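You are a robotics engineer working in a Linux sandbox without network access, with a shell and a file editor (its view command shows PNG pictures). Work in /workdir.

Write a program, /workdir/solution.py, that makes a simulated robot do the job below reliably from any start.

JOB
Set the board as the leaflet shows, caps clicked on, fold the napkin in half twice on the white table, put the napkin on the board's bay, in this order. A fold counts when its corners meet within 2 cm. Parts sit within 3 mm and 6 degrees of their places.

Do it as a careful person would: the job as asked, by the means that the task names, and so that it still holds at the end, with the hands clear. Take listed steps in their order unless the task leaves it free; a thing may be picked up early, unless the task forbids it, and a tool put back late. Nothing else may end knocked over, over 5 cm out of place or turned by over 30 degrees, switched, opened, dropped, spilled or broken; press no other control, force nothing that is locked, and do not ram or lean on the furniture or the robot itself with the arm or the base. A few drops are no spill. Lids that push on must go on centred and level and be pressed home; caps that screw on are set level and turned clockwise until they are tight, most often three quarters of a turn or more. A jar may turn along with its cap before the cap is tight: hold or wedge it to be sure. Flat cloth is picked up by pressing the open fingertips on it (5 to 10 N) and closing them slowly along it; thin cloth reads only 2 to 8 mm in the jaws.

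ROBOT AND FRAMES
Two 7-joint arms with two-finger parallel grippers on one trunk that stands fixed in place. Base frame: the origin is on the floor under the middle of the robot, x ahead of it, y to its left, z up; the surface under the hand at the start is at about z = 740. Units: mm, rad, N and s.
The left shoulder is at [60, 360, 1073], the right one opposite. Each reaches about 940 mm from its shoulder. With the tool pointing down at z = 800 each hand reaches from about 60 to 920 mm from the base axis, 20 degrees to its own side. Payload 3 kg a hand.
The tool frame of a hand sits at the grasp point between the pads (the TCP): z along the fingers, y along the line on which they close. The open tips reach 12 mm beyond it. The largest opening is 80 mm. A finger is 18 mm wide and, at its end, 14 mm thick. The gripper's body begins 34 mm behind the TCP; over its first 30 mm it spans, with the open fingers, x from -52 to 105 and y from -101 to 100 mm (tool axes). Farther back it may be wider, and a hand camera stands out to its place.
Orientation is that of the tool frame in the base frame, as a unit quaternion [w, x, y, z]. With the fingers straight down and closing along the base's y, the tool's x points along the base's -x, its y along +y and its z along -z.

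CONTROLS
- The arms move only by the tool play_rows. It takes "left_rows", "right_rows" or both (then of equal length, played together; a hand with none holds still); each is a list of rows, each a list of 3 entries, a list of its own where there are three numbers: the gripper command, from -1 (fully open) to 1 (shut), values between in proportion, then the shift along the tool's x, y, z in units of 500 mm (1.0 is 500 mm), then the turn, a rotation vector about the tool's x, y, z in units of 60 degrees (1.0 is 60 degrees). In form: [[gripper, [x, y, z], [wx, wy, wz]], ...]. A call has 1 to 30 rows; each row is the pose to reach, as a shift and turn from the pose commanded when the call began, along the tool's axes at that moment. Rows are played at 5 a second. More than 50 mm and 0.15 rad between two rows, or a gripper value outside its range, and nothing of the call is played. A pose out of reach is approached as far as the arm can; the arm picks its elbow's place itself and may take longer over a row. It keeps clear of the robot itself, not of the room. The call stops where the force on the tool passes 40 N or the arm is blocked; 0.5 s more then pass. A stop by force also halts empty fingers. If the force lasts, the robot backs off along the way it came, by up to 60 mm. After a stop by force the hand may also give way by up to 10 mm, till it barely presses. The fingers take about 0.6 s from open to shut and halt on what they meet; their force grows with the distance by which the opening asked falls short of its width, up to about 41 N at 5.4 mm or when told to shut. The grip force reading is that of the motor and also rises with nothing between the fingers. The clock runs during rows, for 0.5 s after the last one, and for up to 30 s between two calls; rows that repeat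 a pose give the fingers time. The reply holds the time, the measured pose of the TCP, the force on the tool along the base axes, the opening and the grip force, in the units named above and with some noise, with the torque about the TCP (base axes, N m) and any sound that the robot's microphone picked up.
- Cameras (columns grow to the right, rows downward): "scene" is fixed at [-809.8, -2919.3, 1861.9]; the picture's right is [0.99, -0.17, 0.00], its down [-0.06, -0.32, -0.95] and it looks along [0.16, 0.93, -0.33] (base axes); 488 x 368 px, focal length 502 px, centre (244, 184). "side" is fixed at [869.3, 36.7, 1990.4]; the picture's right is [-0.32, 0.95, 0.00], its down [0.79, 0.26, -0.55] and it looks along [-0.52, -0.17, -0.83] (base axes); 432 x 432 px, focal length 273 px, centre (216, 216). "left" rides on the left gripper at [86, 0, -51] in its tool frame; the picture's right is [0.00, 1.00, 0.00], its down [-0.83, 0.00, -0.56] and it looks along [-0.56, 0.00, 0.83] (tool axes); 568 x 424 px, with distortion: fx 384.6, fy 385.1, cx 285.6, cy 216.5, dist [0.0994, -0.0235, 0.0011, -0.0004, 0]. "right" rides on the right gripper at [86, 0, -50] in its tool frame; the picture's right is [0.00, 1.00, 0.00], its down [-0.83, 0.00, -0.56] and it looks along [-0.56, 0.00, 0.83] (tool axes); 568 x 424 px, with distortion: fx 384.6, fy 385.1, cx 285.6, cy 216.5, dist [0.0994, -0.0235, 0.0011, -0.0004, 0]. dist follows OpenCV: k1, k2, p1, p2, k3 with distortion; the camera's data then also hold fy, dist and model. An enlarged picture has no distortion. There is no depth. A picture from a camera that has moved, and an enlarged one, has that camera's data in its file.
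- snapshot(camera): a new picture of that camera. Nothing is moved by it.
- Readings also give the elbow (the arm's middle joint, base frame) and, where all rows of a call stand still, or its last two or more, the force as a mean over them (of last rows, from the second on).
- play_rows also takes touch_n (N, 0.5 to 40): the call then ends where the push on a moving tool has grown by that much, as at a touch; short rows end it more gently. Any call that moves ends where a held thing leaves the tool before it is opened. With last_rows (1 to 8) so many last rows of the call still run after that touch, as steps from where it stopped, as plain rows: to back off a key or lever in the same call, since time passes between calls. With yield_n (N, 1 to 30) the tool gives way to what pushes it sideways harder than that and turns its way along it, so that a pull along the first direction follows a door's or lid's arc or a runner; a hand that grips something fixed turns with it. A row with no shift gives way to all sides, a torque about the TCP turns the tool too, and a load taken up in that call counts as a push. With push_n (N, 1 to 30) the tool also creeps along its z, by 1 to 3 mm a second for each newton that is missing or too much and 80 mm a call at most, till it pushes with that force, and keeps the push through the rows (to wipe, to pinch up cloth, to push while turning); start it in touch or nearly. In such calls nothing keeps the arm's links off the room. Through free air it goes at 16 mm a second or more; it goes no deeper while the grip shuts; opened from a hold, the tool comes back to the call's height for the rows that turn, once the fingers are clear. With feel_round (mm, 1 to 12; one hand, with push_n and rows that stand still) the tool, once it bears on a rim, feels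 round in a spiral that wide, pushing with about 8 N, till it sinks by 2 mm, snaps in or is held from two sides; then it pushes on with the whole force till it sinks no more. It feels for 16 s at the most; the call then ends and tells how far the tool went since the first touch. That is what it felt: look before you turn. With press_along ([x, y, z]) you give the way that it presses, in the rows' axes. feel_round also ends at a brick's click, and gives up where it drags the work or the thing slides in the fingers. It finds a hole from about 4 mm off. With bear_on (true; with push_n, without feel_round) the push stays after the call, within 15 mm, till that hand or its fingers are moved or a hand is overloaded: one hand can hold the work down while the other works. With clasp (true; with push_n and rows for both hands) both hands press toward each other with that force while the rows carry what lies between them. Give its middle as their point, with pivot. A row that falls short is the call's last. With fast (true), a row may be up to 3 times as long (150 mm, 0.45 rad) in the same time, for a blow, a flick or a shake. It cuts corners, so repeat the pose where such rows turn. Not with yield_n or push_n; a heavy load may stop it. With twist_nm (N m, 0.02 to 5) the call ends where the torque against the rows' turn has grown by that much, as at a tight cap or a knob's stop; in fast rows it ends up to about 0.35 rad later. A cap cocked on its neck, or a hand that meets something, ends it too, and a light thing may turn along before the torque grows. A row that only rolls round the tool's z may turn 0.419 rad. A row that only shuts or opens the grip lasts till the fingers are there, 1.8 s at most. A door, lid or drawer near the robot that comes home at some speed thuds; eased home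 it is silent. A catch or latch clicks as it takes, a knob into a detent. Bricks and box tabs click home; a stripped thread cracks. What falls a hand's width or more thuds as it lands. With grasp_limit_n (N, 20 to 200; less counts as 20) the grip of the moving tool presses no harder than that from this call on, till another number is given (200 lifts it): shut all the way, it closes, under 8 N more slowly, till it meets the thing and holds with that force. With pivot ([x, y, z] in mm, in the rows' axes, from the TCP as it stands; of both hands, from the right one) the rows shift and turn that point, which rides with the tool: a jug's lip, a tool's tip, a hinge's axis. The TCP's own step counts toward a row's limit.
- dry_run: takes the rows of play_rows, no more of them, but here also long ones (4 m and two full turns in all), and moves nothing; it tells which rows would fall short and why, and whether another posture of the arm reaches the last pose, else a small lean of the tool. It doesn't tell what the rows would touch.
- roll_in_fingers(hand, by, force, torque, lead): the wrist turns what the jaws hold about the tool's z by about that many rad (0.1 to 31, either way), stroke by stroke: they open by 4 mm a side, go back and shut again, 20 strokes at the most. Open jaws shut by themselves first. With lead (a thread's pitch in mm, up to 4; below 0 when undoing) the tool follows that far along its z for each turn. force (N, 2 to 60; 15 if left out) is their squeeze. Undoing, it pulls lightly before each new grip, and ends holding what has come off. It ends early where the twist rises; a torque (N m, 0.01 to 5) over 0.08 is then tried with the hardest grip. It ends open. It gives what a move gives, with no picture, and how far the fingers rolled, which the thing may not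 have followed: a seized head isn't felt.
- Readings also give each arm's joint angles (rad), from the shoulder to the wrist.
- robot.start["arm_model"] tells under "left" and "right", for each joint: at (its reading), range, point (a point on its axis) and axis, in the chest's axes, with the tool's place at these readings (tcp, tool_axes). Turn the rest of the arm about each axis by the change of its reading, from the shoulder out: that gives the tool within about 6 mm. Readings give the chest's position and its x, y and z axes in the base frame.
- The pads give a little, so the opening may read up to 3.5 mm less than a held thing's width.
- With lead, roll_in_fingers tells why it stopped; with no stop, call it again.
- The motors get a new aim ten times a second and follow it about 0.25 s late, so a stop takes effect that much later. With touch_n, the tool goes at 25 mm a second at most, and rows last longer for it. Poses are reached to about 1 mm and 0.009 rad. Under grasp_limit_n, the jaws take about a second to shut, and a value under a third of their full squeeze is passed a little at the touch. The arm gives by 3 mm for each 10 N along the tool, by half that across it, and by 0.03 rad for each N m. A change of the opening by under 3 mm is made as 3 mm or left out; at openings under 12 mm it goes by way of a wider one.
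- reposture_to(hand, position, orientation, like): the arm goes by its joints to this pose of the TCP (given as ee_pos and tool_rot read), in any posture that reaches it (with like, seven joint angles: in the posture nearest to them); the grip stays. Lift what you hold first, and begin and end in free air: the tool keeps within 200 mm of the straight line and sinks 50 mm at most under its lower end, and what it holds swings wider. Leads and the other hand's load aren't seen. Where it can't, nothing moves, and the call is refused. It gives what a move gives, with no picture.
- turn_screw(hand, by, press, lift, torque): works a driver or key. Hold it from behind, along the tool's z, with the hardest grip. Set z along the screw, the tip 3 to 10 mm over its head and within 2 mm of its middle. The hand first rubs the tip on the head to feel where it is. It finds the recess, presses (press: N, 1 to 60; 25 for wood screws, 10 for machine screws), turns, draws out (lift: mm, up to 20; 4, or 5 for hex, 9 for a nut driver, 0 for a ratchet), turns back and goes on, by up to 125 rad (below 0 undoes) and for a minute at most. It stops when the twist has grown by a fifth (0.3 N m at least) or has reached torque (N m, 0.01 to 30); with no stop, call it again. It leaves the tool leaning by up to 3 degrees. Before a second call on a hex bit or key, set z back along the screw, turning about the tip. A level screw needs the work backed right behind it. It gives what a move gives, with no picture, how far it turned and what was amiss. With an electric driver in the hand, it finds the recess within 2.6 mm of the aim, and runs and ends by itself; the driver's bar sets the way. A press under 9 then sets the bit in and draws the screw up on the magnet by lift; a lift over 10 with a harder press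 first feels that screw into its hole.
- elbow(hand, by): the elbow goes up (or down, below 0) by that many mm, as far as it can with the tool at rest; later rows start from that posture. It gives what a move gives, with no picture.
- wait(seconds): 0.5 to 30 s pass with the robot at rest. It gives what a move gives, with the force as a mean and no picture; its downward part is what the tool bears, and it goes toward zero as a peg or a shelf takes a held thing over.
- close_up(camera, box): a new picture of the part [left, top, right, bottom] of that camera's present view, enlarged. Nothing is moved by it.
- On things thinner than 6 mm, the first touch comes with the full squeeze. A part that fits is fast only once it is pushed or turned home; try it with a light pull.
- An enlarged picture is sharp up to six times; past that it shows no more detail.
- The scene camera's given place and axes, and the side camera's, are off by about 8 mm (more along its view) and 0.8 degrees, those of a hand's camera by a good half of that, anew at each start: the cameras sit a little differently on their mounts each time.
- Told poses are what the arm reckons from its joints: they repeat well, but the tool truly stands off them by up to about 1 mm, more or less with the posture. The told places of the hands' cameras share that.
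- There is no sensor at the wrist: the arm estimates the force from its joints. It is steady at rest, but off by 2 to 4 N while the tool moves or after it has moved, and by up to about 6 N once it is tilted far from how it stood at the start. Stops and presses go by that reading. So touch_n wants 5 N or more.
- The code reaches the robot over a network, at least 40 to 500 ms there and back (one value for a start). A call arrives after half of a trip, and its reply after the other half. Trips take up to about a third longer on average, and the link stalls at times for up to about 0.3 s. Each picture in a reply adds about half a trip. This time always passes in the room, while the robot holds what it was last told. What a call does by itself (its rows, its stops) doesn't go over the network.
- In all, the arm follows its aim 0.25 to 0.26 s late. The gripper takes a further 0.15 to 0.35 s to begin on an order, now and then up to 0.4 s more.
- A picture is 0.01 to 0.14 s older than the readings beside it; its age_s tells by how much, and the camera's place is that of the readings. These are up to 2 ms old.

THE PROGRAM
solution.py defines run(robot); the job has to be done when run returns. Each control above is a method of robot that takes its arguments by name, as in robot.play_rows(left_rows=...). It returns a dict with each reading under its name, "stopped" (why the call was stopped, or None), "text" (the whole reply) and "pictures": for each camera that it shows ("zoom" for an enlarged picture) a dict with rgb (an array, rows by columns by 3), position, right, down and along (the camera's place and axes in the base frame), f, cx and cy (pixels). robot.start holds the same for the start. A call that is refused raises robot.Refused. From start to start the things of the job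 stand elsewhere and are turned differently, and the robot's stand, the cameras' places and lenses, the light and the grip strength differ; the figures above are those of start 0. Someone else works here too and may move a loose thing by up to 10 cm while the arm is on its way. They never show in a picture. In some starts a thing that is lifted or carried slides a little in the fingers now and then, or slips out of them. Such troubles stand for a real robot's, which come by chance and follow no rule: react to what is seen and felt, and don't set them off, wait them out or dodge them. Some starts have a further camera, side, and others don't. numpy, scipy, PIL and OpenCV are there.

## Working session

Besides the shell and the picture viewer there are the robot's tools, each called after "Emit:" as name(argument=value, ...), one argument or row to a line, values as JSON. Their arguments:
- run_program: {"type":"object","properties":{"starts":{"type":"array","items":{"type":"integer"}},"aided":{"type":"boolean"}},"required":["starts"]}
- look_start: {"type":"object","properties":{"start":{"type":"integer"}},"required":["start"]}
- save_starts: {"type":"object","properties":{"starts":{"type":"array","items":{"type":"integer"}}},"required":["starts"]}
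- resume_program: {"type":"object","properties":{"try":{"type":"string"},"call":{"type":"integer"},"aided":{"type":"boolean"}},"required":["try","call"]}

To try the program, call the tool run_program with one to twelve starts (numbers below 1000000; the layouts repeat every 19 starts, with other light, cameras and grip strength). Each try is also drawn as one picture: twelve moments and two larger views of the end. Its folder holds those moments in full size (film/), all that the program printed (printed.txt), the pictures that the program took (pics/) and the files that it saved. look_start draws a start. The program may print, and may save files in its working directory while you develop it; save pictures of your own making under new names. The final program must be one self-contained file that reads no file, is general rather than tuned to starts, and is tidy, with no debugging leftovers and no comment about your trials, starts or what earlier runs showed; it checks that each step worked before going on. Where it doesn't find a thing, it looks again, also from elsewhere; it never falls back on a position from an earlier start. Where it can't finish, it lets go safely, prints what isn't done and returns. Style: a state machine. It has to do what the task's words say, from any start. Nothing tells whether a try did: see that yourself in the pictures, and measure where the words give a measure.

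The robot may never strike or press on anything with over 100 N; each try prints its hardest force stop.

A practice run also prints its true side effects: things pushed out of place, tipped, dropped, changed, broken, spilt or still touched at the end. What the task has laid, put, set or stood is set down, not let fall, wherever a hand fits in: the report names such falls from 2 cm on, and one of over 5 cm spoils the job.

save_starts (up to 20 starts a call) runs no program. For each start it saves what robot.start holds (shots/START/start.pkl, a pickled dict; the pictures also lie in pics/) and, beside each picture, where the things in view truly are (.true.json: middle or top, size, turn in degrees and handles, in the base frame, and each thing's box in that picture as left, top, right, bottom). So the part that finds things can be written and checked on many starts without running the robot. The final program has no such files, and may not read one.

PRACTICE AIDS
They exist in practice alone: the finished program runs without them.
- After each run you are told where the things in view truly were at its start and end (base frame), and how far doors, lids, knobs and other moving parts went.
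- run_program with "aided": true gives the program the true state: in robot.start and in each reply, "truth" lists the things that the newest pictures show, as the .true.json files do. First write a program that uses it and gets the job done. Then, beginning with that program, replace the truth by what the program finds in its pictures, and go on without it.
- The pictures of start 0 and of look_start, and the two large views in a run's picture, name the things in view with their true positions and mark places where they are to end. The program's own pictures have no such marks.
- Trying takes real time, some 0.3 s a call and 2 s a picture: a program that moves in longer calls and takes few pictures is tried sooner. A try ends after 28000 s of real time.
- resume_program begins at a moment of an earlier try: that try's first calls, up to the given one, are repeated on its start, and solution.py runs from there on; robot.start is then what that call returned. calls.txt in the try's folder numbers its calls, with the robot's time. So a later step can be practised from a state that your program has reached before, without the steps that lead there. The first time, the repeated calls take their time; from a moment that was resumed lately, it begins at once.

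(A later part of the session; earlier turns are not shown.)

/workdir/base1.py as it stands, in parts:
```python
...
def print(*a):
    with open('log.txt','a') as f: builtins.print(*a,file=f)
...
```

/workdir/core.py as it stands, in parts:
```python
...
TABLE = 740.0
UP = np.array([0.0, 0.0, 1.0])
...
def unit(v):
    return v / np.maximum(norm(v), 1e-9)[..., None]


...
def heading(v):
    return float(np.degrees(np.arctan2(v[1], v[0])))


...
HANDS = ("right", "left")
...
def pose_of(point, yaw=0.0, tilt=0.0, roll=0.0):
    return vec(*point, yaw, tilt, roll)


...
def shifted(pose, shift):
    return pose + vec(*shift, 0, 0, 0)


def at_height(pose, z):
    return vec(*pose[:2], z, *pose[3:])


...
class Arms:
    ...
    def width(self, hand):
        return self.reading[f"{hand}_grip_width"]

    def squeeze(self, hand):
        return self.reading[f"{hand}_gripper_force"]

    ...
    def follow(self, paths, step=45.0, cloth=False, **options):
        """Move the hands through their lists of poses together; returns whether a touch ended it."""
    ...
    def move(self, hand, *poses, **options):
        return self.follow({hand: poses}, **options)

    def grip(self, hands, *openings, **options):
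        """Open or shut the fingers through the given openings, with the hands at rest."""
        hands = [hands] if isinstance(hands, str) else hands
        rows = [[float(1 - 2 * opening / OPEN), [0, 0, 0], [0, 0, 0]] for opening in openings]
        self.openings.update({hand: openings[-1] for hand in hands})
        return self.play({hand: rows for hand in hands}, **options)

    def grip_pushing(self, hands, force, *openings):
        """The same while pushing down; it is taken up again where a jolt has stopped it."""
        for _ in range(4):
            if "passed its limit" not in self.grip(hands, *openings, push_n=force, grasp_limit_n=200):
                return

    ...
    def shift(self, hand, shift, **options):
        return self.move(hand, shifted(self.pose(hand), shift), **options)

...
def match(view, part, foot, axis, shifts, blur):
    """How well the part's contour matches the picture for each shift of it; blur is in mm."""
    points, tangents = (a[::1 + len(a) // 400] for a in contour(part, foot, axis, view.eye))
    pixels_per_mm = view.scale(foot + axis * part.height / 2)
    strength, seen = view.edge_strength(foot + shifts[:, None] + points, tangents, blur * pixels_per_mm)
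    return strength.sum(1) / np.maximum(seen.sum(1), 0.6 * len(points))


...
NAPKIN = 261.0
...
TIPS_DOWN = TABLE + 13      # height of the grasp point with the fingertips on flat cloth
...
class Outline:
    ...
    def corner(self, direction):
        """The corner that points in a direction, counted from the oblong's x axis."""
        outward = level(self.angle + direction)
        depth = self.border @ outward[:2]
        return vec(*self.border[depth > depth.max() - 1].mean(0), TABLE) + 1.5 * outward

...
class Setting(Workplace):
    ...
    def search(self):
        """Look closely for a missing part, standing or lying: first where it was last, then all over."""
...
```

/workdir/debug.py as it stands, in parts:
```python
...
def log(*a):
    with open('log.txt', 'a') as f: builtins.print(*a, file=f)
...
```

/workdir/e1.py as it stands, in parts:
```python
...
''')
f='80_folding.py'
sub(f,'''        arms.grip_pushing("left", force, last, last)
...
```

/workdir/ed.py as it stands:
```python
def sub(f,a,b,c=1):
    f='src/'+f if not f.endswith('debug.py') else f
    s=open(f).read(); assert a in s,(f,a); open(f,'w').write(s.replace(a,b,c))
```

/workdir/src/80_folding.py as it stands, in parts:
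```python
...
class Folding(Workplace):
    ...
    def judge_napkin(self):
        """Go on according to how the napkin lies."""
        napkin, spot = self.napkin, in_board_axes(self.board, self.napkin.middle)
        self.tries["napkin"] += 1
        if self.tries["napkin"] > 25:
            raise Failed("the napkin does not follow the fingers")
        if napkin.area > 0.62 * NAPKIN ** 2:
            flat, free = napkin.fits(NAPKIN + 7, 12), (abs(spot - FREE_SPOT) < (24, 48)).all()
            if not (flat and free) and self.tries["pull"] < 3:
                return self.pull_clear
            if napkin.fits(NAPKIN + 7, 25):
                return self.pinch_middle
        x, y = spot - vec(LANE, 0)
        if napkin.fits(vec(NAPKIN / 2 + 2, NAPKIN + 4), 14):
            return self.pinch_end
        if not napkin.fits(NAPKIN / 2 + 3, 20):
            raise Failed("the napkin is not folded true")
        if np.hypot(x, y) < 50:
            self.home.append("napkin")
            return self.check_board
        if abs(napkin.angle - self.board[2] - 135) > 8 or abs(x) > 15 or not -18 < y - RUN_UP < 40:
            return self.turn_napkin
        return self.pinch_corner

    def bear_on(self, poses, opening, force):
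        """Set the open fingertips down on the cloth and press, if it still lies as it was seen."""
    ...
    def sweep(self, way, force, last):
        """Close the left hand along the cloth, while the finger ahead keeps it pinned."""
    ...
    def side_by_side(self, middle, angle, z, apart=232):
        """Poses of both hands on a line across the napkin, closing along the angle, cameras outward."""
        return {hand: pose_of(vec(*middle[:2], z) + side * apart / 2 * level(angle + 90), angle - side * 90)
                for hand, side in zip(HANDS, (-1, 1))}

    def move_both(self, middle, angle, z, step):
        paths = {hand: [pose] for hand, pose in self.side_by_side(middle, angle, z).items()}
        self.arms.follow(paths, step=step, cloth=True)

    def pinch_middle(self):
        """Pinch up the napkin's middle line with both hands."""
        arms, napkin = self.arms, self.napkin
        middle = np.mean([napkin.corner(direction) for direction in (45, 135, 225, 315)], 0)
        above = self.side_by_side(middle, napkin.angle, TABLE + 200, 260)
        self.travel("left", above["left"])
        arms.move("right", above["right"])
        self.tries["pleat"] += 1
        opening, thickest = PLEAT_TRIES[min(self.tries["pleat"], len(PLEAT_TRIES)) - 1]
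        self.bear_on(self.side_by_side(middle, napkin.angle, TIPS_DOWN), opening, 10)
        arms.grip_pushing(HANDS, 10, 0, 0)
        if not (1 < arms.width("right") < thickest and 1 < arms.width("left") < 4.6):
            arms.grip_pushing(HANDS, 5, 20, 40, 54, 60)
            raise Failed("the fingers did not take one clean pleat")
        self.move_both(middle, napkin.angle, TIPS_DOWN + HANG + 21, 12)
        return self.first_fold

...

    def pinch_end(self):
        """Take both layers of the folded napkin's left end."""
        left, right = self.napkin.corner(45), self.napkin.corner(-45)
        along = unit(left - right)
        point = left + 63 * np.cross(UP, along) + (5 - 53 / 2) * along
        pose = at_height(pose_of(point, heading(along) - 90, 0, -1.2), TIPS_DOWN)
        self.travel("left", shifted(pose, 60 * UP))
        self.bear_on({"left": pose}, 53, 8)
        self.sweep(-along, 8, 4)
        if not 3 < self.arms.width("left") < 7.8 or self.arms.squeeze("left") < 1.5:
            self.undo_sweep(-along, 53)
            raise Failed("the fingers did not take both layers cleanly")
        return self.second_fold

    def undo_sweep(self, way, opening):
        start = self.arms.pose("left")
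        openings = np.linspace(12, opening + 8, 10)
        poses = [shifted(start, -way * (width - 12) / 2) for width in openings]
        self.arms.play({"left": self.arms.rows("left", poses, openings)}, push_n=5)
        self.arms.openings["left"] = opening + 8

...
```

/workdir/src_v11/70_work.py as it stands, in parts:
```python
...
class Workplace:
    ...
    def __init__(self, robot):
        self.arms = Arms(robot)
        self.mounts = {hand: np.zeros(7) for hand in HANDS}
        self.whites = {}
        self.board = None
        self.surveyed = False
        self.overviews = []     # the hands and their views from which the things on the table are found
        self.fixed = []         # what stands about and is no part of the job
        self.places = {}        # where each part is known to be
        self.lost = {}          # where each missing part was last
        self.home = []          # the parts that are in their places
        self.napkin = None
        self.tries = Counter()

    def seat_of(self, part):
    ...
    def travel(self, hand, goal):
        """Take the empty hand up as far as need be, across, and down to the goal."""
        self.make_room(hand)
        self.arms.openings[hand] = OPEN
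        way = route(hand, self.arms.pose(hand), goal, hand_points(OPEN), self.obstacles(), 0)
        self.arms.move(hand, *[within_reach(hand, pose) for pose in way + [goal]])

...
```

```bash
cd /workdir; cat > t51.py <<'E'
import glob,re,numpy as np,collections
R=collections.defaultdict(list)
for d in sorted(glob.glob('runs/03[6-9]_*')+glob.glob('runs/04[0-8]_*')+glob.glob('runs/052_*')):
    try: L=open(d+'/log.txt').read().split('\n')
    except: continue
    st=''; tp=0
    for l in L:
        if l.startswith('STATE'): st=l.split()[1]
        m=re.match(r'  t=(\S+)',l)
        if not m: continue
        t=float(m.group(1)); dt=t-tp; tp=t
        if st=='pinch_middle' and "'push_n': 10" in l:
            g=re.search(r' l (\[.*?\]) F=(\[.*?\]) T=(\[.*?\]) w=(\S+) gf=(\S+)',l)
            if not g: continue
            p=np.array(eval(g.group(1))); r=np.hypot(p[0]-60,p[1]-360); w=float(g.group(4))
            R[int(r//15*15),'press' if w>30 else 'close'].append(('%.0f'%eval(g.group(2))[2])+('!' if 'its limit' in l else '')+('(%.0fs)'%dt if dt>3 else '')+('' if w>30 or w<3 else '[%.1f]'%w))
for k in sorted(R): print(k,' '.join(R[k]))
E
python t51.py; for s in 053_start1118 053_start1109 051_start1033 051_start1042; do python - $s <<'E'
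import sys
L=[l.split() for l in open('runs/'+sys.argv[1]+'/calls.txt')]
for i in range(len(L)-1):
    if L[i][3]==L[i+1][3]=='snapshot' and i>250: print(sys.argv[1],[round(float(L[k+1][1])-float(L[k][1]),1) for k in range(i+1,i+8)])
E
done
```

```text
(390, 'close') 2![3.5] 29 2!(5s) 12(6s) 3(6s) 2(6s) 3(6s) 12(6s)
(390, 'press') 1! 1! 2! 4 7! 10 0! 28
(405, 'close') 11(6s) 9(6s) 3(6s)
(405, 'press') 14 27 5
(420, 'close') 12(3s) 14(6s) 3(3s) 13(6s) 10(6s) 10(6s) 4 3(6s) 5(6s) 4(6s) 3(6s) 8(5s) 10(5s) 6(6s) 4(6s) 10(6s) 4(6s) 10(6s)
(420, 'press') 10 5 8 12 9 7 22 3 5 3 10 21 8 5 3 8 4 11
(435, 'close') 9(6s)[5.0] 9(6s)[6.3] 10(6s) 11(6s) 12(6s) 4(6s) 7(6s) 4(6s) 2(6s) 23(6s) 18(6s) 6(3s) 10(6s) 11(6s) 14(6s) 8(7s) 9(6s) 16(6s) 8(6s) 10(6s)
(435, 'press') 13 6 6 10 10 10 10 18 5 5 6 8 20 9 5 12 5 3 3 11
(450, 'close') 4(6s) 16 6 8(6s) 14(6s) 12(6s) 11(6s) 8 4(6s) 8(6s) 12(6s) 9(6s) 12(6s) 6(6s) 10(6s)
(450, 'press') 8 10 9 6 10 9 9 8 18 11 10 10 8 8 10
(465, 'close') 9(6s)[5.5] 10(6s) 18 11 13(4s) 10(6s)[4.2] 10(6s) 9(6s) 14(6s) 8(6s) 13(6s) 10(6s)
(465, 'press') 10 11 9 11 11 16 9 12 9 10 10 11
(480, 'close') 10(6s) 10(6s) 4(4s) 10(6s)[4.2] 8(6s)[3.9] 9(6s)[4.4] 10(6s) 11(6s) 10(6s) 10(6s) 10(6s)
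(480, 'press') 8 10 11 10 10 10 10 10 10 10 9
(495, 'close') 11 9(6s) 10(6s)[6.5] 9(6s) 10(6s) 11(6s) 10(6s) 10(6s)
(495, 'press') 10 11 9 10 10 10 10 10
(510, 'close') 10(6s) 12 9(6s)[4.8] 10(6s)
(510, 'press') 10 11 10 10
(525, 'close') 10(6s)[6.0] 9(6s) 11(6s)[4.0] 10(5s) 11(6s) 10(6s) 10(6s) 9(6s)
(525, 'press') 11 9 9 9 9 10 9 10
(555, 'close') 12(6s) 10(6s)
(555, 'press') 10 9
053_start1118 [1.4, 1.4, 1.2, 1.0, 2.8, 5.4, 4.2]
053_start1109 [1.6, 1.6, 3.2, 3.0, 5.6, 2.0, 4.3]
051_start1033 [1.3, 1.6, 2.8, 3.3, 5.4, 1.7, 4.2]
051_start1042 [1.3, 1.4, 5.8, 2.8, 5.5, 4.3, 2.0]
```

```bash
cd /workdir; cat > e2.py <<'E'
from ed import sub
sub('80_folding.py','''            return self.pinch_end
''','''            return self.smooth_out if self.creased else self.pinch_end
''')
sub('70_work.py','''        self.napkin = None
''','''        self.napkin = None
        self.creased = False    # whether a grasp that was given up may have left a wave in the napkin
''')
sub('80_folding.py','''    def pinch_end(self):
''','''    def smooth_out(self):
        """Stroke the folded napkin flat with both hands, from its middle to its ends."""
        arms, middle, angle = self.arms, self.napkin.middle, self.napkin.angle
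        self.bring_both(middle, angle)
        self.bear_on(self.side_by_side(middle, angle, TIPS_DOWN, 140), 56, 5)
        ends = self.side_by_side(middle, angle, arms.pose("left")[2], NAPKIN - 10)
        arms.follow({hand: [pose] for hand, pose in ends.items()}, step=5, push_n=5)
        self.move_both(middle, angle, TABLE + 180, 30)
        self.creased = False
        return self.look_at_napkin

    def pinch_end(self):
''')
sub('80_folding.py','''    def pinch_middle(self):
''','''    def bring_both(self, middle, angle):
        above = self.side_by_side(middle, angle, TABLE + 200, 260)
        self.travel("left", above["left"])
        self.arms.move("right", above["right"])

    def pinch_middle(self):
''')
sub('80_folding.py','''        above = self.side_by_side(middle, napkin.angle, TABLE + 200, 260)
        self.travel("left", above["left"])
        arms.move("right", above["right"])
''','''        self.bring_both(middle, napkin.angle)
''')
sub('80_folding.py','''        if not 3 < self.arms.width("left") < 7.8 or self.arms.squeeze("left") < 1.5:
            self.undo_sweep(-along, 53)
''','''        self.tries["end"] += 1
        thickest = 7.8 if self.tries["end"] < 4 else 20
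        if not 3 < self.arms.width("left") < thickest or self.arms.squeeze("left") < 1.5:
            self.undo_sweep(-along, 53)
            self.creased = True
''')
E
python e2.py; cat > h_fold.py <<'E'
HOOK0 = HOOK
def HOOK(job):
    HOOK0(job); self = job; P = job.P
    if 'forces' in P:
        def pinch_middle():
            log('STATE pinch_middle'); job.tries['napkin'] = 0
            arms, napkin = self.arms, self.napkin
            middle = np.mean([napkin.corner(direction) for direction in (45, 135, 225, 315)], 0)
            self.bring_both(middle, napkin.angle)
            for f, tilt in P['forces']:
                poses = self.side_by_side(middle, napkin.angle, TIPS_DOWN); poses['left'][4] = tilt; poses['left'][2] += 9 * abs(np.sin(np.radians(tilt))) - 12 * (1 - np.cos(np.radians(tilt)))
                self.bear_on(poses, 48, f); s0 = arms.reading['stopped']; f0 = arms.reading['left_contact_force'][2]
                s1 = arms.grip(HANDS, 0, 0, push_n=f, grasp_limit_n=200)
                log('RES', f, tilt, '!' if s0 else '', f0, '!' if s1 else '', arms.reading['left_contact_force'][2], [arms.width(h) for h in HANDS])
                arms.grip_pushing(HANDS, 5, 20, 40, 54, 60)
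                self.move_both(middle, napkin.angle, TIPS_DOWN + 40, 30)
            return None
        job.pinch_middle = pinch_middle
    if 'cure' in P:
        pinch0 = job.pinch_end
        def pinch_end():
            if job.tries['spoilt']: return pinch0()
            log('STATE spoil'); job.tries['spoilt'] = 1; W = P.get('wide', 68)
            left, right = self.napkin.corner(45), self.napkin.corner(-45)
            along = unit(left - right)
            point = left + 63 * np.cross(UP, along) + (5 - W / 2) * along
            pose = at_height(pose_of(point, heading(along) - 90, 0, -1.2), TIPS_DOWN)
            self.travel("left", shifted(pose, 60 * UP))
            self.bear_on({"left": pose}, W, 8)
            self.sweep(-along, 8, 0); log('NOTE pinch_spoil', self.arms.width('left'))
            self.undo_sweep(-along, 53); self.arms.grip('left', 73, 73); self.arms.shift('left', 60 * UP, step=12)
            if P['cure'] == 'smooth': job.creased = True
            if P['cure'] == 'accept': job.tries['end'] = 4
            return job.look_at_napkin
        job.pinch_end = pinch_end
E
cat > h_var.py <<'E'
BASE = dict()
VAR = {}
for b in (1121, 1140, 1159): VAR[b + 7] = dict(forces=[(7, 0), (6, 0), (10, 12), (10, -12)] * 3)
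for b in (1121, 1140):
    for L in (0, 5, 6): VAR[b + L] = dict(cure='smooth', wide=68 if b == 1121 else 60)
VAR[1121 + 17] = dict(cure='accept'); VAR[1140 + 17] = dict(cure='accept', wide=60); VAR[1159] = dict(cure='accept')
E
./build.sh h_mix.py h_var.py h_fold.py
```

```text
(no output)
```

Emit:
run_program(
  starts=[1128,1147,1166,1121,1126,1127,1140,1145,1146,1138,1157,1159],
  aided=true,
)

```text
start 1128: the program ran to its end; ended at 284 s after 157 calls; force stops 3, the hardest at 40 N; side effects: none; picture: runs/054_start1128/film.png
truly, at the start (base frame, mm): small martini glass middle [716.0, 170.0, 796.0], turned 74.0 degrees; copper cup middle [680.0, 8.0, 761.0], turned 87.0 degrees; olive dish middle [425.0, -388.0, 753.0], turned -1.0 degrees; vermouth atomiser middle [556.0, -375.0, 778.0], turned 139.0 degrees; small carafe middle [633.0, -383.0, 784.0], turned -142.0 degrees; carafe stopper middle [531.0, 210.0, 752.0], turned 172.0 degrees; atomiser cap middle [588.0, 165.0, 750.0], turned -163.0 degrees; napkin middle [406.0, 65.0, 740.0], its own corners [[285.0, 212.0, 741.0], [259.0, -47.0, 742.0], [520.0, -76.0, 741.0], [546.0, 182.0, 741.0]], 100% lying open; white table top [625.0, 360.0, 740.0], turned 90.0 degrees; board's bay top [400.0, -210.0, 753.0], turned -90.0 degrees; small holder middle [603.0, 88.0, 746.0], turned -77.0 degrees; plum bitters bottle middle [557.0, -545.0, 792.0], turned 12.0 degrees; orange bitters bottle middle [640.0, -545.0, 792.0], turned 0.0 degrees; martini board middle [465.0, -210.0, 751.0], turned -90.0 degrees; lemon bitters bottle middle [475.0, -545.0, 792.0], turned 12.0 degrees; leaflet middle [841.0, -189.0, 873.0], turned -93.0 degrees
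truly, at the end (base frame, mm): small martini glass middle [716.0, 170.0, 796.0], turned 74.0 degrees; copper cup middle [680.0, 8.0, 761.0], turned 87.0 degrees; olive dish middle [425.0, -388.0, 753.0], turned -1.0 degrees; vermouth atomiser middle [556.0, -375.0, 778.0], turned 139.0 degrees; small carafe middle [633.0, -383.0, 784.0], turned -142.0 degrees; napkin middle [367.0, 67.0, 741.0], its own corners [[237.0, 203.0, 737.0], [245.0, -57.0, 742.0], [480.0, -67.0, 741.0], [492.0, 191.0, 741.0]], 97% lying open; white table top [625.0, 360.0, 740.0], turned 90.0 degrees; board's bay top [400.0, -210.0, 753.0], turned -90.0 degrees; martini board middle [465.0, -210.0, 751.0], turned -90.0 degrees; small holder middle [603.0, 88.0, 746.0], turned -77.0 degrees; green t-shirt middle [454.0, 551.0, 753.0], its own corners (two of the hem, then the upper outer ends) [[648.0, 326.0, 742.0], [649.0, 746.0, 741.0], [329.0, 805.0, 752.0], [344.0, 318.0, 776.0]], the middle of its top edge [317.0, 562.0, 743.0], 45% lying open

start 1147: the program ran to its end; ended at 287 s after 157 calls; force stops 3, the hardest at 40 N; side effects: none; picture: runs/054_start1147/film.png
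truly, at the start (base frame, mm): small martini glass middle [716.0, 170.0, 796.0], turned 74.0 degrees; copper cup middle [680.0, 8.0, 761.0], turned 87.0 degrees; olive dish middle [425.0, -388.0, 753.0], turned -1.0 degrees; vermouth atomiser middle [556.0, -375.0, 778.0], turned 139.0 degrees; small carafe middle [633.0, -383.0, 784.0], turned -142.0 degrees; carafe stopper middle [531.0, 210.0, 752.0], turned 172.0 degrees; atomiser cap middle [588.0, 165.0, 750.0], turned -163.0 degrees; napkin middle [406.0, 65.0, 740.0], its own corners [[285.0, 212.0, 741.0], [259.0, -47.0, 742.0], [520.0, -76.0, 741.0], [546.0, 182.0, 741.0]], 100% lying open; white table top [625.0, 360.0, 740.0], turned 90.0 degrees; board's bay top [400.0, -210.0, 753.0], turned -90.0 degrees; small holder middle [603.0, 88.0, 746.0], turned -77.0 degrees; martini board middle [465.0, -210.0, 751.0], turned -90.0 degrees; lemon bitters bottle middle [475.0, -545.0, 792.0], turned 12.0 degrees; plum bitters bottle middle [557.0, -545.0, 792.0], turned 12.0 degrees; orange bitters bottle middle [640.0, -545.0, 792.0], turned 0.0 degrees; leaflet middle [841.0, -189.0, 873.0], turned -93.0 degrees
truly, at the end (base frame, mm): small martini glass middle [716.0, 170.0, 796.0], turned 74.0 degrees; copper cup middle [680.0, 8.0, 761.0], turned 87.0 degrees; olive dish middle [425.0, -388.0, 753.0], turned -1.0 degrees; vermouth atomiser middle [556.0, -375.0, 778.0], turned 139.0 degrees; small carafe middle [633.0, -383.0, 784.0], turned -142.0 degrees; atomiser cap middle [588.0, 165.0, 750.0], turned -163.0 degrees; napkin middle [388.0, 74.0, 741.0], its own corners [[288.0, 222.0, 741.0], [242.0, -34.0, 742.0], [501.0, -65.0, 741.0], [518.0, 193.0, 741.0]], 100% lying open; white table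 top [625.0, 360.0, 740.0], turned 90.0 degrees; board's bay top [400.0, -210.0, 753.0], turned -90.0 degrees; martini board middle [465.0, -210.0, 751.0], turned -90.0 degrees; small holder middle [603.0, 88.0, 746.0], turned -77.0 degrees; green t-shirt middle [454.0, 551.0, 753.0], its own corners (two of the hem, then the upper outer ends) [[648.0, 326.0, 742.0], [649.0, 746.0, 741.0], [329.0, 805.0, 752.0], [344.0, 318.0, 776.0]], the middle of its top edge [317.0, 562.0, 743.0], 45% lying open

start 1166: the program ran to its end; ended at 511 s after 277 calls; force stops 11, the hardest at 40 N; side effects: none; picture: runs/054_start1166/film.png
truly, at the start (base frame, mm): small martini glass middle [716.0, 170.0, 796.0], turned 74.0 degrees; copper cup middle [680.0, 8.0, 761.0], turned 87.0 degrees; olive dish middle [425.0, -388.0, 753.0], turned -1.0 degrees; vermouth atomiser middle [556.0, -375.0, 778.0], turned 139.0 degrees; small carafe middle [633.0, -383.0, 784.0], turned -142.0 degrees; carafe stopper middle [531.0, 210.0, 752.0], turned 172.0 degrees; atomiser cap middle [588.0, 165.0, 750.0], turned -163.0 degrees; napkin middle [406.0, 65.0, 740.0], its own corners [[285.0, 212.0, 741.0], [259.0, -47.0, 742.0], [520.0, -76.0, 741.0], [546.0, 182.0, 741.0]], 100% lying open; white table top [625.0, 360.0, 740.0], turned 90.0 degrees; board's bay top [400.0, -210.0, 753.0], turned -90.0 degrees; plum bitters bottle middle [557.0, -545.0, 792.0], turned 12.0 degrees; lemon bitters bottle middle [475.0, -545.0, 792.0], turned 12.0 degrees; orange bitters bottle middle [640.0, -545.0, 792.0], turned 0.0 degrees; small holder middle [603.0, 88.0, 746.0], turned -77.0 degrees; martini board middle [465.0, -210.0, 751.0], turned -90.0 degrees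; leaflet middle [841.0, -189.0, 873.0], turned -93.0 degrees
truly, at the end (base frame, mm): small martini glass middle [716.0, 170.0, 796.0], turned 74.0 degrees; copper cup middle [680.0, 8.0, 761.0], turned 87.0 degrees; olive dish middle [425.0, -388.0, 753.0], turned -1.0 degrees; vermouth atomiser middle [556.0, -375.0, 778.0], turned 139.0 degrees; small carafe middle [633.0, -383.0, 784.0], turned -142.0 degrees; napkin middle [395.0, 92.0, 741.0], its own corners [[270.0, 233.0, 741.0], [265.0, -27.0, 742.0], [504.0, -44.0, 741.0], [528.0, 208.0, 741.0]], 100% lying open; white table top [625.0, 360.0, 740.0], turned 90.0 degrees; board's bay top [400.0, -210.0, 753.0], turned -90.0 degrees; martini board middle [465.0, -210.0, 751.0], turned -90.0 degrees; small holder middle [603.0, 88.0, 746.0], turned -77.0 degrees; green t-shirt middle [454.0, 551.0, 753.0], its own corners (two of the hem, then the upper outer ends) [[648.0, 326.0, 742.0], [649.0, 746.0, 741.0], [329.0, 805.0, 752.0], [344.0, 318.0, 776.0]], the middle of its top edge [317.0, 562.0, 743.0], 45% lying open
pinch_middle: the arm met something (stopped in row 2 (left hand): the force on the tool passed its limit at 40 N (the readings are from after the stop); the commanded pose is now the measured one)

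start 1121: the program ran to its end; ended at 306 s after 147 calls; force stops 0; side effects: none; picture: runs/054_start1121/film.png
truly, at the start (base frame, mm): small martini glass middle [675.0, 222.0, 796.0], turned 63.0 degrees; copper cup middle [652.0, -3.0, 761.0], turned 176.0 degrees; olive dish middle [451.0, -311.0, 753.0], turned 174.0 degrees; vermouth atomiser middle [384.0, -330.0, 778.0], turned -99.0 degrees; small carafe middle [777.0, -339.0, 784.0], turned -33.0 degrees; carafe stopper middle [765.0, 179.0, 752.0], turned 30.0 degrees; atomiser cap middle [721.0, -190.0, 752.0], turned -12.0 degrees; napkin middle [478.0, 105.0, 740.0], its own corners [[345.0, 241.0, 741.0], [341.0, -19.0, 742.0], [604.0, -26.0, 741.0], [608.0, 234.0, 741.0]], 100% lying open; white table top [675.0, 410.0, 740.0], turned 90.0 degrees; board's bay top [450.0, -160.0, 753.0], turned -90.0 degrees; small holder middle [660.0, 104.0, 746.0], turned -90.0 degrees; plum bitters bottle middle [607.0, -495.0, 792.0], turned 12.0 degrees; lemon bitters bottle middle [525.0, -495.0, 792.0], turned 12.0 degrees; martini board middle [515.0, -160.0, 751.0], turned -90.0 degrees; orange bitters bottle middle [690.0, -495.0, 792.0], turned 0.0 degrees; leaflet middle [927.0, -136.0, 873.0], turned -91.0 degrees
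truly, at the end (base frame, mm): small martini glass middle [675.0, 222.0, 796.0], turned 63.0 degrees; copper cup middle [652.0, -3.0, 761.0], turned 176.0 degrees; olive dish middle [451.0, -311.0, 753.0], turned 174.0 degrees; vermouth atomiser middle [384.0, -330.0, 778.0], turned -99.0 degrees; small carafe middle [777.0, -339.0, 784.0], turned -33.0 degrees; napkin middle [467.0, -160.0, 757.0], its own corners [[484.0, -85.0, 760.0], [480.0, -72.0, 754.0], [476.0, -85.0, 755.0], [495.0, -77.0, 754.0]], 28% lying open; white table top [675.0, 410.0, 740.0], turned 90.0 degrees; board's bay top [450.0, -160.0, 753.0], turned -90.0 degrees; martini board middle [515.0, -160.0, 751.0], turned -90.0 degrees; green dasher middle [464.0, -570.0, 772.0], turned 90.0 degrees; purple dasher middle [464.0, -620.0, 772.0], turned 90.0 degrees; red dust cap middle [412.0, -570.0, 757.0], turned 90.0 degrees; orange dasher middle [464.0, -520.0, 772.0], turned 90.0 degrees; yellow dust cap middle [412.0, -620.0, 757.0], turned 90.0 degrees; blue dust cap middle [412.0, -520.0, 757.0], turned 90.0 degrees; lemon bitters bottle middle [525.0, -495.0, 792.0], turned 12.0 degrees

start 1126: the program ran to its end; ended at 335 s after 174 calls; force stops 0; side effects: none; picture: runs/054_start1126/film.png
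truly, at the start (base frame, mm): small martini glass middle [817.0, 171.0, 796.0], turned 115.0 degrees; copper cup middle [769.0, -1.0, 761.0], turned -139.0 degrees; olive dish middle [547.0, -333.0, 753.0], turned -118.0 degrees; vermouth atomiser middle [438.0, -355.0, 778.0], turned -178.0 degrees; small carafe middle [777.0, -99.0, 784.0], turned 155.0 degrees; carafe stopper middle [727.0, 289.0, 752.0], turned 71.0 degrees; atomiser cap middle [782.0, 162.0, 752.0], turned 30.0 degrees; napkin middle [517.0, 113.0, 740.0], its own corners [[362.0, 224.0, 741.0], [402.0, -32.0, 742.0], [662.0, 5.0, 741.0], [622.0, 262.0, 741.0]], 100% lying open; white table top [725.0, 410.0, 740.0], turned 90.0 degrees; board's bay top [500.0, -160.0, 753.0], turned -90.0 degrees; martini board middle [565.0, -160.0, 751.0], turned -90.0 degrees; lemon bitters bottle middle [575.0, -495.0, 792.0], turned 12.0 degrees; plum bitters bottle middle [657.0, -495.0, 792.0], turned 12.0 degrees; orange bitters bottle middle [740.0, -495.0, 792.0], turned 0.0 degrees; small holder middle [717.0, 124.0, 746.0], turned -83.0 degrees; purple dasher middle [514.0, -620.0, 772.0], turned 90.0 degrees
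truly, at the end (base frame, mm): small martini glass middle [817.0, 171.0, 796.0], turned 115.0 degrees; copper cup middle [769.0, -1.0, 761.0], turned -139.0 degrees; olive dish middle [547.0, -333.0, 753.0], turned -118.0 degrees; vermouth atomiser middle [438.0, -355.0, 778.0], turned -178.0 degrees; small carafe middle [777.0, -99.0, 784.0], turned 155.0 degrees; napkin middle [494.0, -161.0, 758.0], its own corners [[485.0, -87.0, 766.0], [476.0, -83.0, 754.0], [461.0, -90.0, 755.0], [496.0, -64.0, 754.0]], 28% lying open; white table top [725.0, 410.0, 740.0], turned 90.0 degrees; board's bay top [500.0, -160.0, 753.0], turned -90.0 degrees; martini board middle [565.0, -160.0, 751.0], turned -90.0 degrees; red dust cap middle [462.0, -570.0, 757.0], turned 90.0 degrees; yellow dust cap middle [462.0, -620.0, 757.0], turned 90.0 degrees; blue dust cap middle [462.0, -520.0, 757.0], turned 90.0 degrees; green dasher middle [514.0, -570.0, 772.0], turned 90.0 degrees; purple dasher middle [514.0, -620.0, 772.0], turned 90.0 degrees; orange dasher middle [514.0, -520.0, 772.0], turned 90.0 degrees; purple dust cap middle [462.0, -670.0, 757.0], turned 90.0 degrees
pinch_end: the fingers did not take both layers cleanly

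start 1127: the program ran to its end; ended at 312 s after 146 calls; force stops 0; side effects: none; picture: runs/054_start1127/film.png
truly, at the start (base frame, mm): small martini glass middle [814.0, 234.0, 796.0], turned 113.0 degrees; copper cup middle [731.0, -46.0, 761.0], turned 79.0 degrees; olive dish middle [473.0, -387.0, 753.0], turned 62.0 degrees; vermouth atomiser middle [561.0, -405.0, 778.0], turned 94.0 degrees; small carafe middle [714.0, -374.0, 784.0], turned -126.0 degrees; carafe stopper middle [737.0, 184.0, 752.0], turned 158.0 degrees; atomiser cap middle [798.0, 13.0, 752.0], turned -44.0 degrees; napkin middle [521.0, 96.0, 740.0], its own corners [[396.0, 239.0, 741.0], [377.0, -20.0, 742.0], [639.0, -42.0, 741.0], [658.0, 217.0, 741.0]], 100% lying open; white table top [725.0, 360.0, 740.0], turned 90.0 degrees; board's bay top [500.0, -210.0, 753.0], turned -90.0 degrees; lemon bitters bottle middle [575.0, -545.0, 792.0], turned 12.0 degrees; martini board middle [565.0, -210.0, 751.0], turned -90.0 degrees; small holder middle [710.0, 54.0, 746.0], turned -90.0 degrees; plum bitters bottle middle [657.0, -545.0, 792.0], turned 12.0 degrees; orange dasher middle [514.0, -570.0, 772.0], turned 90.0 degrees; orange bitters bottle middle [740.0, -545.0, 792.0], turned 0.0 degrees
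truly, at the end (base frame, mm): small martini glass middle [814.0, 234.0, 796.0], turned 113.0 degrees; copper cup middle [731.0, -46.0, 761.0], turned 79.0 degrees; olive dish middle [473.0, -387.0, 753.0], turned 62.0 degrees; vermouth atomiser middle [561.0, -405.0, 778.0], turned 94.0 degrees; small carafe middle [714.0, -374.0, 784.0], turned -126.0 degrees; napkin middle [532.0, -209.0, 758.0], its own corners [[545.0, -133.0, 756.0], [559.0, -135.0, 754.0], [542.0, -131.0, 754.0], [582.0, -125.0, 754.0]], 29% lying open; white table top [725.0, 360.0, 740.0], turned 90.0 degrees; board's bay top [500.0, -210.0, 753.0], turned -90.0 degrees; martini board middle [565.0, -210.0, 751.0], turned -90.0 degrees; blue dust cap middle [462.0, -570.0, 757.0], turned 90.0 degrees; red dust cap middle [462.0, -620.0, 757.0], turned 90.0 degrees; orange dasher middle [514.0, -570.0, 772.0], turned 90.0 degrees; green dasher middle [514.0, -620.0, 772.0], turned 90.0 degrees; yellow dust cap middle [462.0, -670.0, 757.0], turned 90.0 degrees; lemon bitters bottle middle [575.0, -545.0, 792.0], turned 12.0 degrees; purple dasher middle [514.0, -670.0, 772.0], turned 90.0 degrees

start 1140: the program ran to its end; ended at 269 s after 146 calls; force stops 0; side effects: none; picture: runs/054_start1140/film.png
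truly, at the start (base frame, mm): small martini glass middle [675.0, 222.0, 796.0], turned 63.0 degrees; copper cup middle [652.0, -3.0, 761.0], turned 176.0 degrees; olive dish middle [451.0, -311.0, 753.0], turned 174.0 degrees; vermouth atomiser middle [384.0, -330.0, 778.0], turned -99.0 degrees; small carafe middle [777.0, -339.0, 784.0], turned -33.0 degrees; carafe stopper middle [765.0, 179.0, 752.0], turned 30.0 degrees; atomiser cap middle [721.0, -190.0, 752.0], turned -12.0 degrees; napkin middle [478.0, 105.0, 740.0], its own corners [[345.0, 241.0, 741.0], [341.0, -19.0, 742.0], [604.0, -26.0, 741.0], [608.0, 234.0, 741.0]], 100% lying open; white table top [675.0, 410.0, 740.0], turned 90.0 degrees; board's bay top [450.0, -160.0, 753.0], turned -90.0 degrees; plum bitters bottle middle [607.0, -495.0, 792.0], turned 12.0 degrees; lemon bitters bottle middle [525.0, -495.0, 792.0], turned 12.0 degrees; martini board middle [515.0, -160.0, 751.0], turned -90.0 degrees; small holder middle [660.0, 104.0, 746.0], turned -90.0 degrees; orange bitters bottle middle [690.0, -495.0, 792.0], turned 0.0 degrees; leaflet middle [927.0, -136.0, 873.0], turned -91.0 degrees
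truly, at the end (base frame, mm): small martini glass middle [675.0, 222.0, 796.0], turned 63.0 degrees; copper cup middle [652.0, -3.0, 761.0], turned 176.0 degrees; olive dish middle [451.0, -311.0, 753.0], turned 174.0 degrees; vermouth atomiser middle [384.0, -330.0, 778.0], turned -99.0 degrees; small carafe middle [777.0, -339.0, 784.0], turned -33.0 degrees; atomiser cap middle [721.0, -190.0, 752.0], turned -12.0 degrees; napkin middle [435.0, -162.0, 758.0], its own corners [[401.0, -83.0, 754.0], [411.0, -84.0, 754.0], [397.0, -95.0, 755.0], [422.0, -69.0, 754.0]], 27% lying open; board's bay top [450.0, -160.0, 753.0], turned -90.0 degrees; martini board middle [515.0, -160.0, 751.0], turned -90.0 degrees; green dasher middle [464.0, -570.0, 772.0], turned 90.0 degrees; purple dasher middle [464.0, -620.0, 772.0], turned 90.0 degrees; red dust cap middle [412.0, -570.0, 757.0], turned 90.0 degrees; yellow dust cap middle [412.0, -620.0, 757.0], turned 90.0 degrees; orange dasher middle [464.0, -520.0, 772.0], turned 90.0 degrees; blue dust cap middle [412.0, -520.0, 757.0], turned 90.0 degrees; red dasher middle [464.0, -670.0, 772.0], turned 90.0 degrees

start 1145: the program ran to its end; ended at 454 s after 231 calls; force stops 0; side effects: none; picture: runs/054_start1145/film.png
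truly, at the start (base frame, mm): small martini glass middle [817.0, 171.0, 796.0], turned 115.0 degrees; copper cup middle [769.0, -1.0, 761.0], turned -139.0 degrees; olive dish middle [547.0, -333.0, 753.0], turned -118.0 degrees; vermouth atomiser middle [438.0, -355.0, 778.0], turned -178.0 degrees; small carafe middle [777.0, -99.0, 784.0], turned 155.0 degrees; carafe stopper middle [727.0, 289.0, 752.0], turned 71.0 degrees; atomiser cap middle [782.0, 162.0, 752.0], turned 30.0 degrees; napkin middle [517.0, 113.0, 740.0], its own corners [[362.0, 224.0, 741.0], [402.0, -32.0, 742.0], [662.0, 5.0, 741.0], [622.0, 262.0, 741.0]], 100% lying open; white table top [725.0, 410.0, 740.0], turned 90.0 degrees; board's bay top [500.0, -160.0, 753.0], turned -90.0 degrees; small holder middle [717.0, 124.0, 746.0], turned -83.0 degrees; martini board middle [565.0, -160.0, 751.0], turned -90.0 degrees; plum bitters bottle middle [657.0, -495.0, 792.0], turned 12.0 degrees; lemon bitters bottle middle [575.0, -495.0, 792.0], turned 12.0 degrees; orange bitters bottle middle [740.0, -495.0, 792.0], turned 0.0 degrees; leaflet middle [937.0, -104.0, 873.0], turned -94.0 degrees
truly, at the end (base frame, mm): small martini glass middle [817.0, 171.0, 796.0], turned 115.0 degrees; copper cup middle [769.0, -1.0, 761.0], turned -139.0 degrees; olive dish middle [547.0, -333.0, 753.0], turned -118.0 degrees; vermouth atomiser middle [438.0, -355.0, 778.0], turned -178.0 degrees; small carafe middle [777.0, -99.0, 784.0], turned 155.0 degrees; napkin middle [506.0, -162.0, 757.0], its own corners [[491.0, -81.0, 759.0], [499.0, -78.0, 754.0], [495.0, -89.0, 755.0], [515.0, -72.0, 754.0]], 28% lying open; white table top [725.0, 410.0, 740.0], turned 90.0 degrees; board's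 bay top [500.0, -160.0, 753.0], turned -90.0 degrees; martini board middle [565.0, -160.0, 751.0], turned -90.0 degrees; red dust cap middle [462.0, -570.0, 757.0], turned 90.0 degrees; yellow dust cap middle [462.0, -620.0, 757.0], turned 90.0 degrees; green dasher middle [514.0, -570.0, 772.0], turned 90.0 degrees; blue dust cap middle [462.0, -520.0, 757.0], turned 90.0 degrees; purple dasher middle [514.0, -620.0, 772.0], turned 90.0 degrees; orange dasher middle [514.0, -520.0, 772.0], turned 90.0 degrees; purple dust cap middle [462.0, -670.0, 757.0], turned 90.0 degrees
pinch_end: the fingers did not take both layers cleanly
pinch_end: the fingers did not take both layers cleanly
pinch_end: the fingers did not take both layers cleanly

start 1146: the program ran to its end; ended at 298 s after 145 calls; force stops 0; side effects: none; picture: runs/054_start1146/film.png
truly, at the start (base frame, mm): small martini glass middle [814.0, 234.0, 796.0], turned 113.0 degrees; copper cup middle [731.0, -46.0, 761.0], turned 79.0 degrees; olive dish middle [473.0, -387.0, 753.0], turned 62.0 degrees; vermouth atomiser middle [561.0, -405.0, 778.0], turned 94.0 degrees; small carafe middle [714.0, -374.0, 784.0], turned -126.0 degrees; carafe stopper middle [737.0, 184.0, 752.0], turned 158.0 degrees; atomiser cap middle [798.0, 13.0, 752.0], turned -44.0 degrees; napkin middle [521.0, 96.0, 740.0], its own corners [[396.0, 239.0, 741.0], [377.0, -20.0, 742.0], [639.0, -42.0, 741.0], [658.0, 217.0, 741.0]], 100% lying open; white table top [725.0, 360.0, 740.0], turned 90.0 degrees; board's bay top [500.0, -210.0, 753.0], turned -90.0 degrees; small holder middle [710.0, 54.0, 746.0], turned -90.0 degrees; martini board middle [565.0, -210.0, 751.0], turned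 -90.0 degrees; lemon bitters bottle middle [575.0, -545.0, 792.0], turned 12.0 degrees; plum bitters bottle middle [657.0, -545.0, 792.0], turned 12.0 degrees; orange bitters bottle middle [740.0, -545.0, 792.0], turned 0.0 degrees; leaflet middle [946.0, -193.0, 873.0], turned -94.0 degrees
truly, at the end (base frame, mm): small martini glass middle [814.0, 234.0, 796.0], turned 113.0 degrees; copper cup middle [731.0, -46.0, 761.0], turned 79.0 degrees; olive dish middle [473.0, -387.0, 753.0], turned 62.0 degrees; vermouth atomiser middle [561.0, -405.0, 778.0], turned 94.0 degrees; small carafe middle [714.0, -374.0, 784.0], turned -126.0 degrees; napkin middle [515.0, -209.0, 757.0], its own corners [[524.0, -116.0, 756.0], [525.0, -128.0, 754.0], [516.0, -140.0, 755.0], [544.0, -117.0, 754.0]], 29% lying open; white table top [725.0, 360.0, 740.0], turned 90.0 degrees; board's bay top [500.0, -210.0, 753.0], turned -90.0 degrees; martini board middle [565.0, -210.0, 751.0], turned -90.0 degrees; blue dust cap middle [462.0, -570.0, 757.0], turned 90.0 degrees; red dust cap middle [462.0, -620.0, 757.0], turned 90.0 degrees; orange dasher middle [514.0, -570.0, 772.0], turned 90.0 degrees; green dasher middle [514.0, -620.0, 772.0], turned 90.0 degrees; yellow dust cap middle [462.0, -670.0, 757.0], turned 90.0 degrees; lemon bitters bottle middle [575.0, -545.0, 792.0], turned 12.0 degrees; purple dasher middle [514.0, -670.0, 772.0], turned 90.0 degrees

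start 1138: the program ran to its end; ended at 275 s after 128 calls; force stops 0; side effects: none; picture: runs/054_start1138/film.png
truly, at the start (base frame, mm): small martini glass middle [758.0, 89.0, 796.0], turned 47.0 degrees; copper cup middle [646.0, 294.0, 761.0], turned 114.0 degrees; olive dish middle [359.0, -368.0, 753.0], turned 112.0 degrees; vermouth atomiser middle [708.0, -419.0, 778.0], turned 26.0 degrees; small carafe middle [433.0, -362.0, 784.0], turned 0.0 degrees; carafe stopper middle [641.0, 171.0, 752.0], turned 93.0 degrees; atomiser cap middle [642.0, 218.0, 752.0], turned 118.0 degrees; napkin middle [462.0, 66.0, 740.0], its own corners [[313.0, 185.0, 741.0], [340.0, -73.0, 742.0], [601.0, -50.0, 741.0], [575.0, 209.0, 741.0]], 100% lying open; white table top [675.0, 360.0, 740.0], turned 90.0 degrees; board's bay top [450.0, -210.0, 753.0], turned -90.0 degrees; martini board middle [515.0, -210.0, 751.0], turned -90.0 degrees; small holder middle [660.0, 54.0, 746.0], turned -90.0 degrees; lemon bitters bottle middle [525.0, -545.0, 792.0], turned 12.0 degrees; plum bitters bottle middle [607.0, -545.0, 792.0], turned 12.0 degrees; orange bitters bottle middle [690.0, -545.0, 792.0], turned 0.0 degrees; leaflet middle [904.0, -194.0, 873.0], turned -91.0 degrees
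truly, at the end (base frame, mm): small martini glass middle [758.0, 89.0, 796.0], turned 47.0 degrees; copper cup middle [646.0, 294.0, 761.0], turned 114.0 degrees; olive dish middle [359.0, -368.0, 753.0], turned 112.0 degrees; vermouth atomiser middle [708.0, -419.0, 778.0], turned 26.0 degrees; small carafe middle [432.0, -363.0, 784.0], turned 0.0 degrees; napkin middle [453.0, -215.0, 758.0], its own corners [[420.0, -154.0, 766.0], [473.0, -132.0, 754.0], [471.0, -142.0, 755.0], [415.0, -164.0, 773.0]], 25% lying open; white table top [675.0, 360.0, 740.0], turned 90.0 degrees; board's bay top [450.0, -210.0, 753.0], turned -90.0 degrees; martini board middle [515.0, -210.0, 751.0], turned -90.0 degrees; orange dasher middle [464.0, -570.0, 772.0], turned 90.0 degrees; green dasher middle [464.0, -620.0, 772.0], turned 90.0 degrees; lemon bitters bottle middle [525.0, -545.0, 792.0], turned 12.0 degrees; blue dust cap middle [412.0, -570.0, 757.0], turned 90.0 degrees; red dust cap middle [412.0, -620.0, 757.0], turned 90.0 degrees; purple dasher middle [464.0, -670.0, 772.0], turned 90.0 degrees; yellow dust cap middle [412.0, -670.0, 757.0], turned 90.0 degrees

start 1157: the program ran to its end; ended at 323 s after 153 calls; force stops 0; side effects: none; picture: runs/054_start1157/film.png
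truly, at the start (base frame, mm): small martini glass middle [758.0, 90.0, 796.0], turned 47.0 degrees; copper cup middle [646.0, 294.0, 761.0], turned 114.0 degrees; olive dish middle [359.0, -368.0, 753.0], turned 112.0 degrees; vermouth atomiser middle [708.0, -418.0, 778.0], turned 26.0 degrees; small carafe middle [433.0, -362.0, 784.0], turned 0.0 degrees; carafe stopper middle [641.0, 171.0, 752.0], turned 93.0 degrees; atomiser cap middle [642.0, 218.0, 752.0], turned 118.0 degrees; napkin middle [461.0, 66.0, 740.0], its own corners [[313.0, 186.0, 741.0], [340.0, -73.0, 742.0], [601.0, -49.0, 741.0], [575.0, 209.0, 741.0]], 100% lying open; white table top [675.0, 360.0, 740.0], turned 90.0 degrees; board's bay top [450.0, -210.0, 753.0], turned -90.0 degrees; martini board middle [515.0, -210.0, 751.0], turned -90.0 degrees; small holder middle [660.0, 54.0, 746.0], turned -90.0 degrees; lemon bitters bottle middle [525.0, -545.0, 792.0], turned 12.0 degrees; plum bitters bottle middle [607.0, -545.0, 792.0], turned 12.0 degrees; orange bitters bottle middle [690.0, -545.0, 792.0], turned 0.0 degrees; leaflet middle [904.0, -194.0, 873.0], turned -91.0 degrees
truly, at the end (base frame, mm): small martini glass middle [758.0, 90.0, 796.0], turned 47.0 degrees; copper cup middle [646.0, 294.0, 761.0], turned 114.0 degrees; olive dish middle [359.0, -368.0, 753.0], turned 112.0 degrees; vermouth atomiser middle [708.0, -418.0, 778.0], turned 26.0 degrees; small carafe middle [432.0, -362.0, 784.0], turned 0.0 degrees; napkin middle [461.0, -210.0, 758.0], its own corners [[458.0, -121.0, 761.0], [476.0, -126.0, 754.0], [464.0, -134.0, 755.0], [479.0, -122.0, 755.0]], 27% lying open; board's bay top [450.0, -210.0, 753.0], turned -90.0 degrees; martini board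 middle [515.0, -210.0, 751.0], turned -90.0 degrees; orange dasher middle [464.0, -570.0, 772.0], turned 90.0 degrees; green dasher middle [464.0, -620.0, 772.0], turned 90.0 degrees; blue dust cap middle [412.0, -570.0, 757.0], turned 90.0 degrees; lemon bitters bottle middle [525.0, -545.0, 792.0], turned 12.0 degrees; red dust cap middle [412.0, -620.0, 757.0], turned 90.0 degrees; purple dasher middle [464.0, -670.0, 772.0], turned 90.0 degrees; yellow dust cap middle [412.0, -670.0, 757.0], turned 90.0 degrees; red dasher middle [464.0, -720.0, 772.0], turned 90.0 degrees
pinch_end: the fingers did not take both layers cleanly

start 1159: the program ran to its end; ended at 294 s after 146 calls; force stops 0; side effects: none; picture: runs/054_start1159/film.png
truly, at the start (base frame, mm): small martini glass middle [675.0, 221.0, 796.0], turned 63.0 degrees; copper cup middle [652.0, -4.0, 761.0], turned 176.0 degrees; olive dish middle [451.0, -311.0, 753.0], turned 173.0 degrees; vermouth atomiser middle [384.0, -331.0, 778.0], turned -99.0 degrees; small carafe middle [777.0, -339.0, 784.0], turned -33.0 degrees; carafe stopper middle [765.0, 179.0, 752.0], turned 30.0 degrees; atomiser cap middle [721.0, -190.0, 752.0], turned -12.0 degrees; napkin middle [478.0, 105.0, 740.0], its own corners [[345.0, 241.0, 741.0], [341.0, -19.0, 742.0], [604.0, -26.0, 741.0], [608.0, 234.0, 741.0]], 100% lying open; white table top [675.0, 410.0, 740.0], turned 90.0 degrees; board's bay top [450.0, -160.0, 753.0], turned -90.0 degrees; martini board middle [515.0, -160.0, 751.0], turned -90.0 degrees; lemon bitters bottle middle [525.0, -495.0, 792.0], turned 12.0 degrees; plum bitters bottle middle [607.0, -495.0, 792.0], turned 12.0 degrees; orange bitters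 bottle middle [690.0, -495.0, 792.0], turned 0.0 degrees; small holder middle [660.0, 104.0, 746.0], turned -90.0 degrees; leaflet middle [927.0, -137.0, 873.0], turned -91.0 degrees
truly, at the end (base frame, mm): small martini glass middle [675.0, 221.0, 796.0], turned 63.0 degrees; copper cup middle [652.0, -4.0, 761.0], turned 176.0 degrees; olive dish middle [451.0, -311.0, 753.0], turned 173.0 degrees; vermouth atomiser middle [384.0, -331.0, 778.0], turned -99.0 degrees; small carafe middle [777.0, -339.0, 784.0], turned -33.0 degrees; atomiser cap middle [721.0, -190.0, 752.0], turned -12.0 degrees; napkin middle [472.0, -158.0, 757.0], its own corners [[485.0, -75.0, 759.0], [491.0, -70.0, 754.0], [493.0, -81.0, 755.0], [490.0, -73.0, 755.0]], 27% lying open; white table top [675.0, 410.0, 740.0], turned 90.0 degrees; board's bay top [450.0, -160.0, 753.0], turned -90.0 degrees; martini board middle [515.0, -160.0, 751.0], turned -90.0 degrees; green dasher middle [464.0, -570.0, 772.0], turned 90.0 degrees; purple dasher middle [464.0, -620.0, 772.0], turned 90.0 degrees; red dust cap middle [412.0, -570.0, 757.0], turned 90.0 degrees; yellow dust cap middle [412.0, -620.0, 757.0], turned 90.0 degrees; orange dasher middle [464.0, -520.0, 772.0], turned 90.0 degrees; blue dust cap middle [412.0, -520.0, 757.0], turned 90.0 degrees
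pinch_middle: the fingers did not take one clean pleat
```

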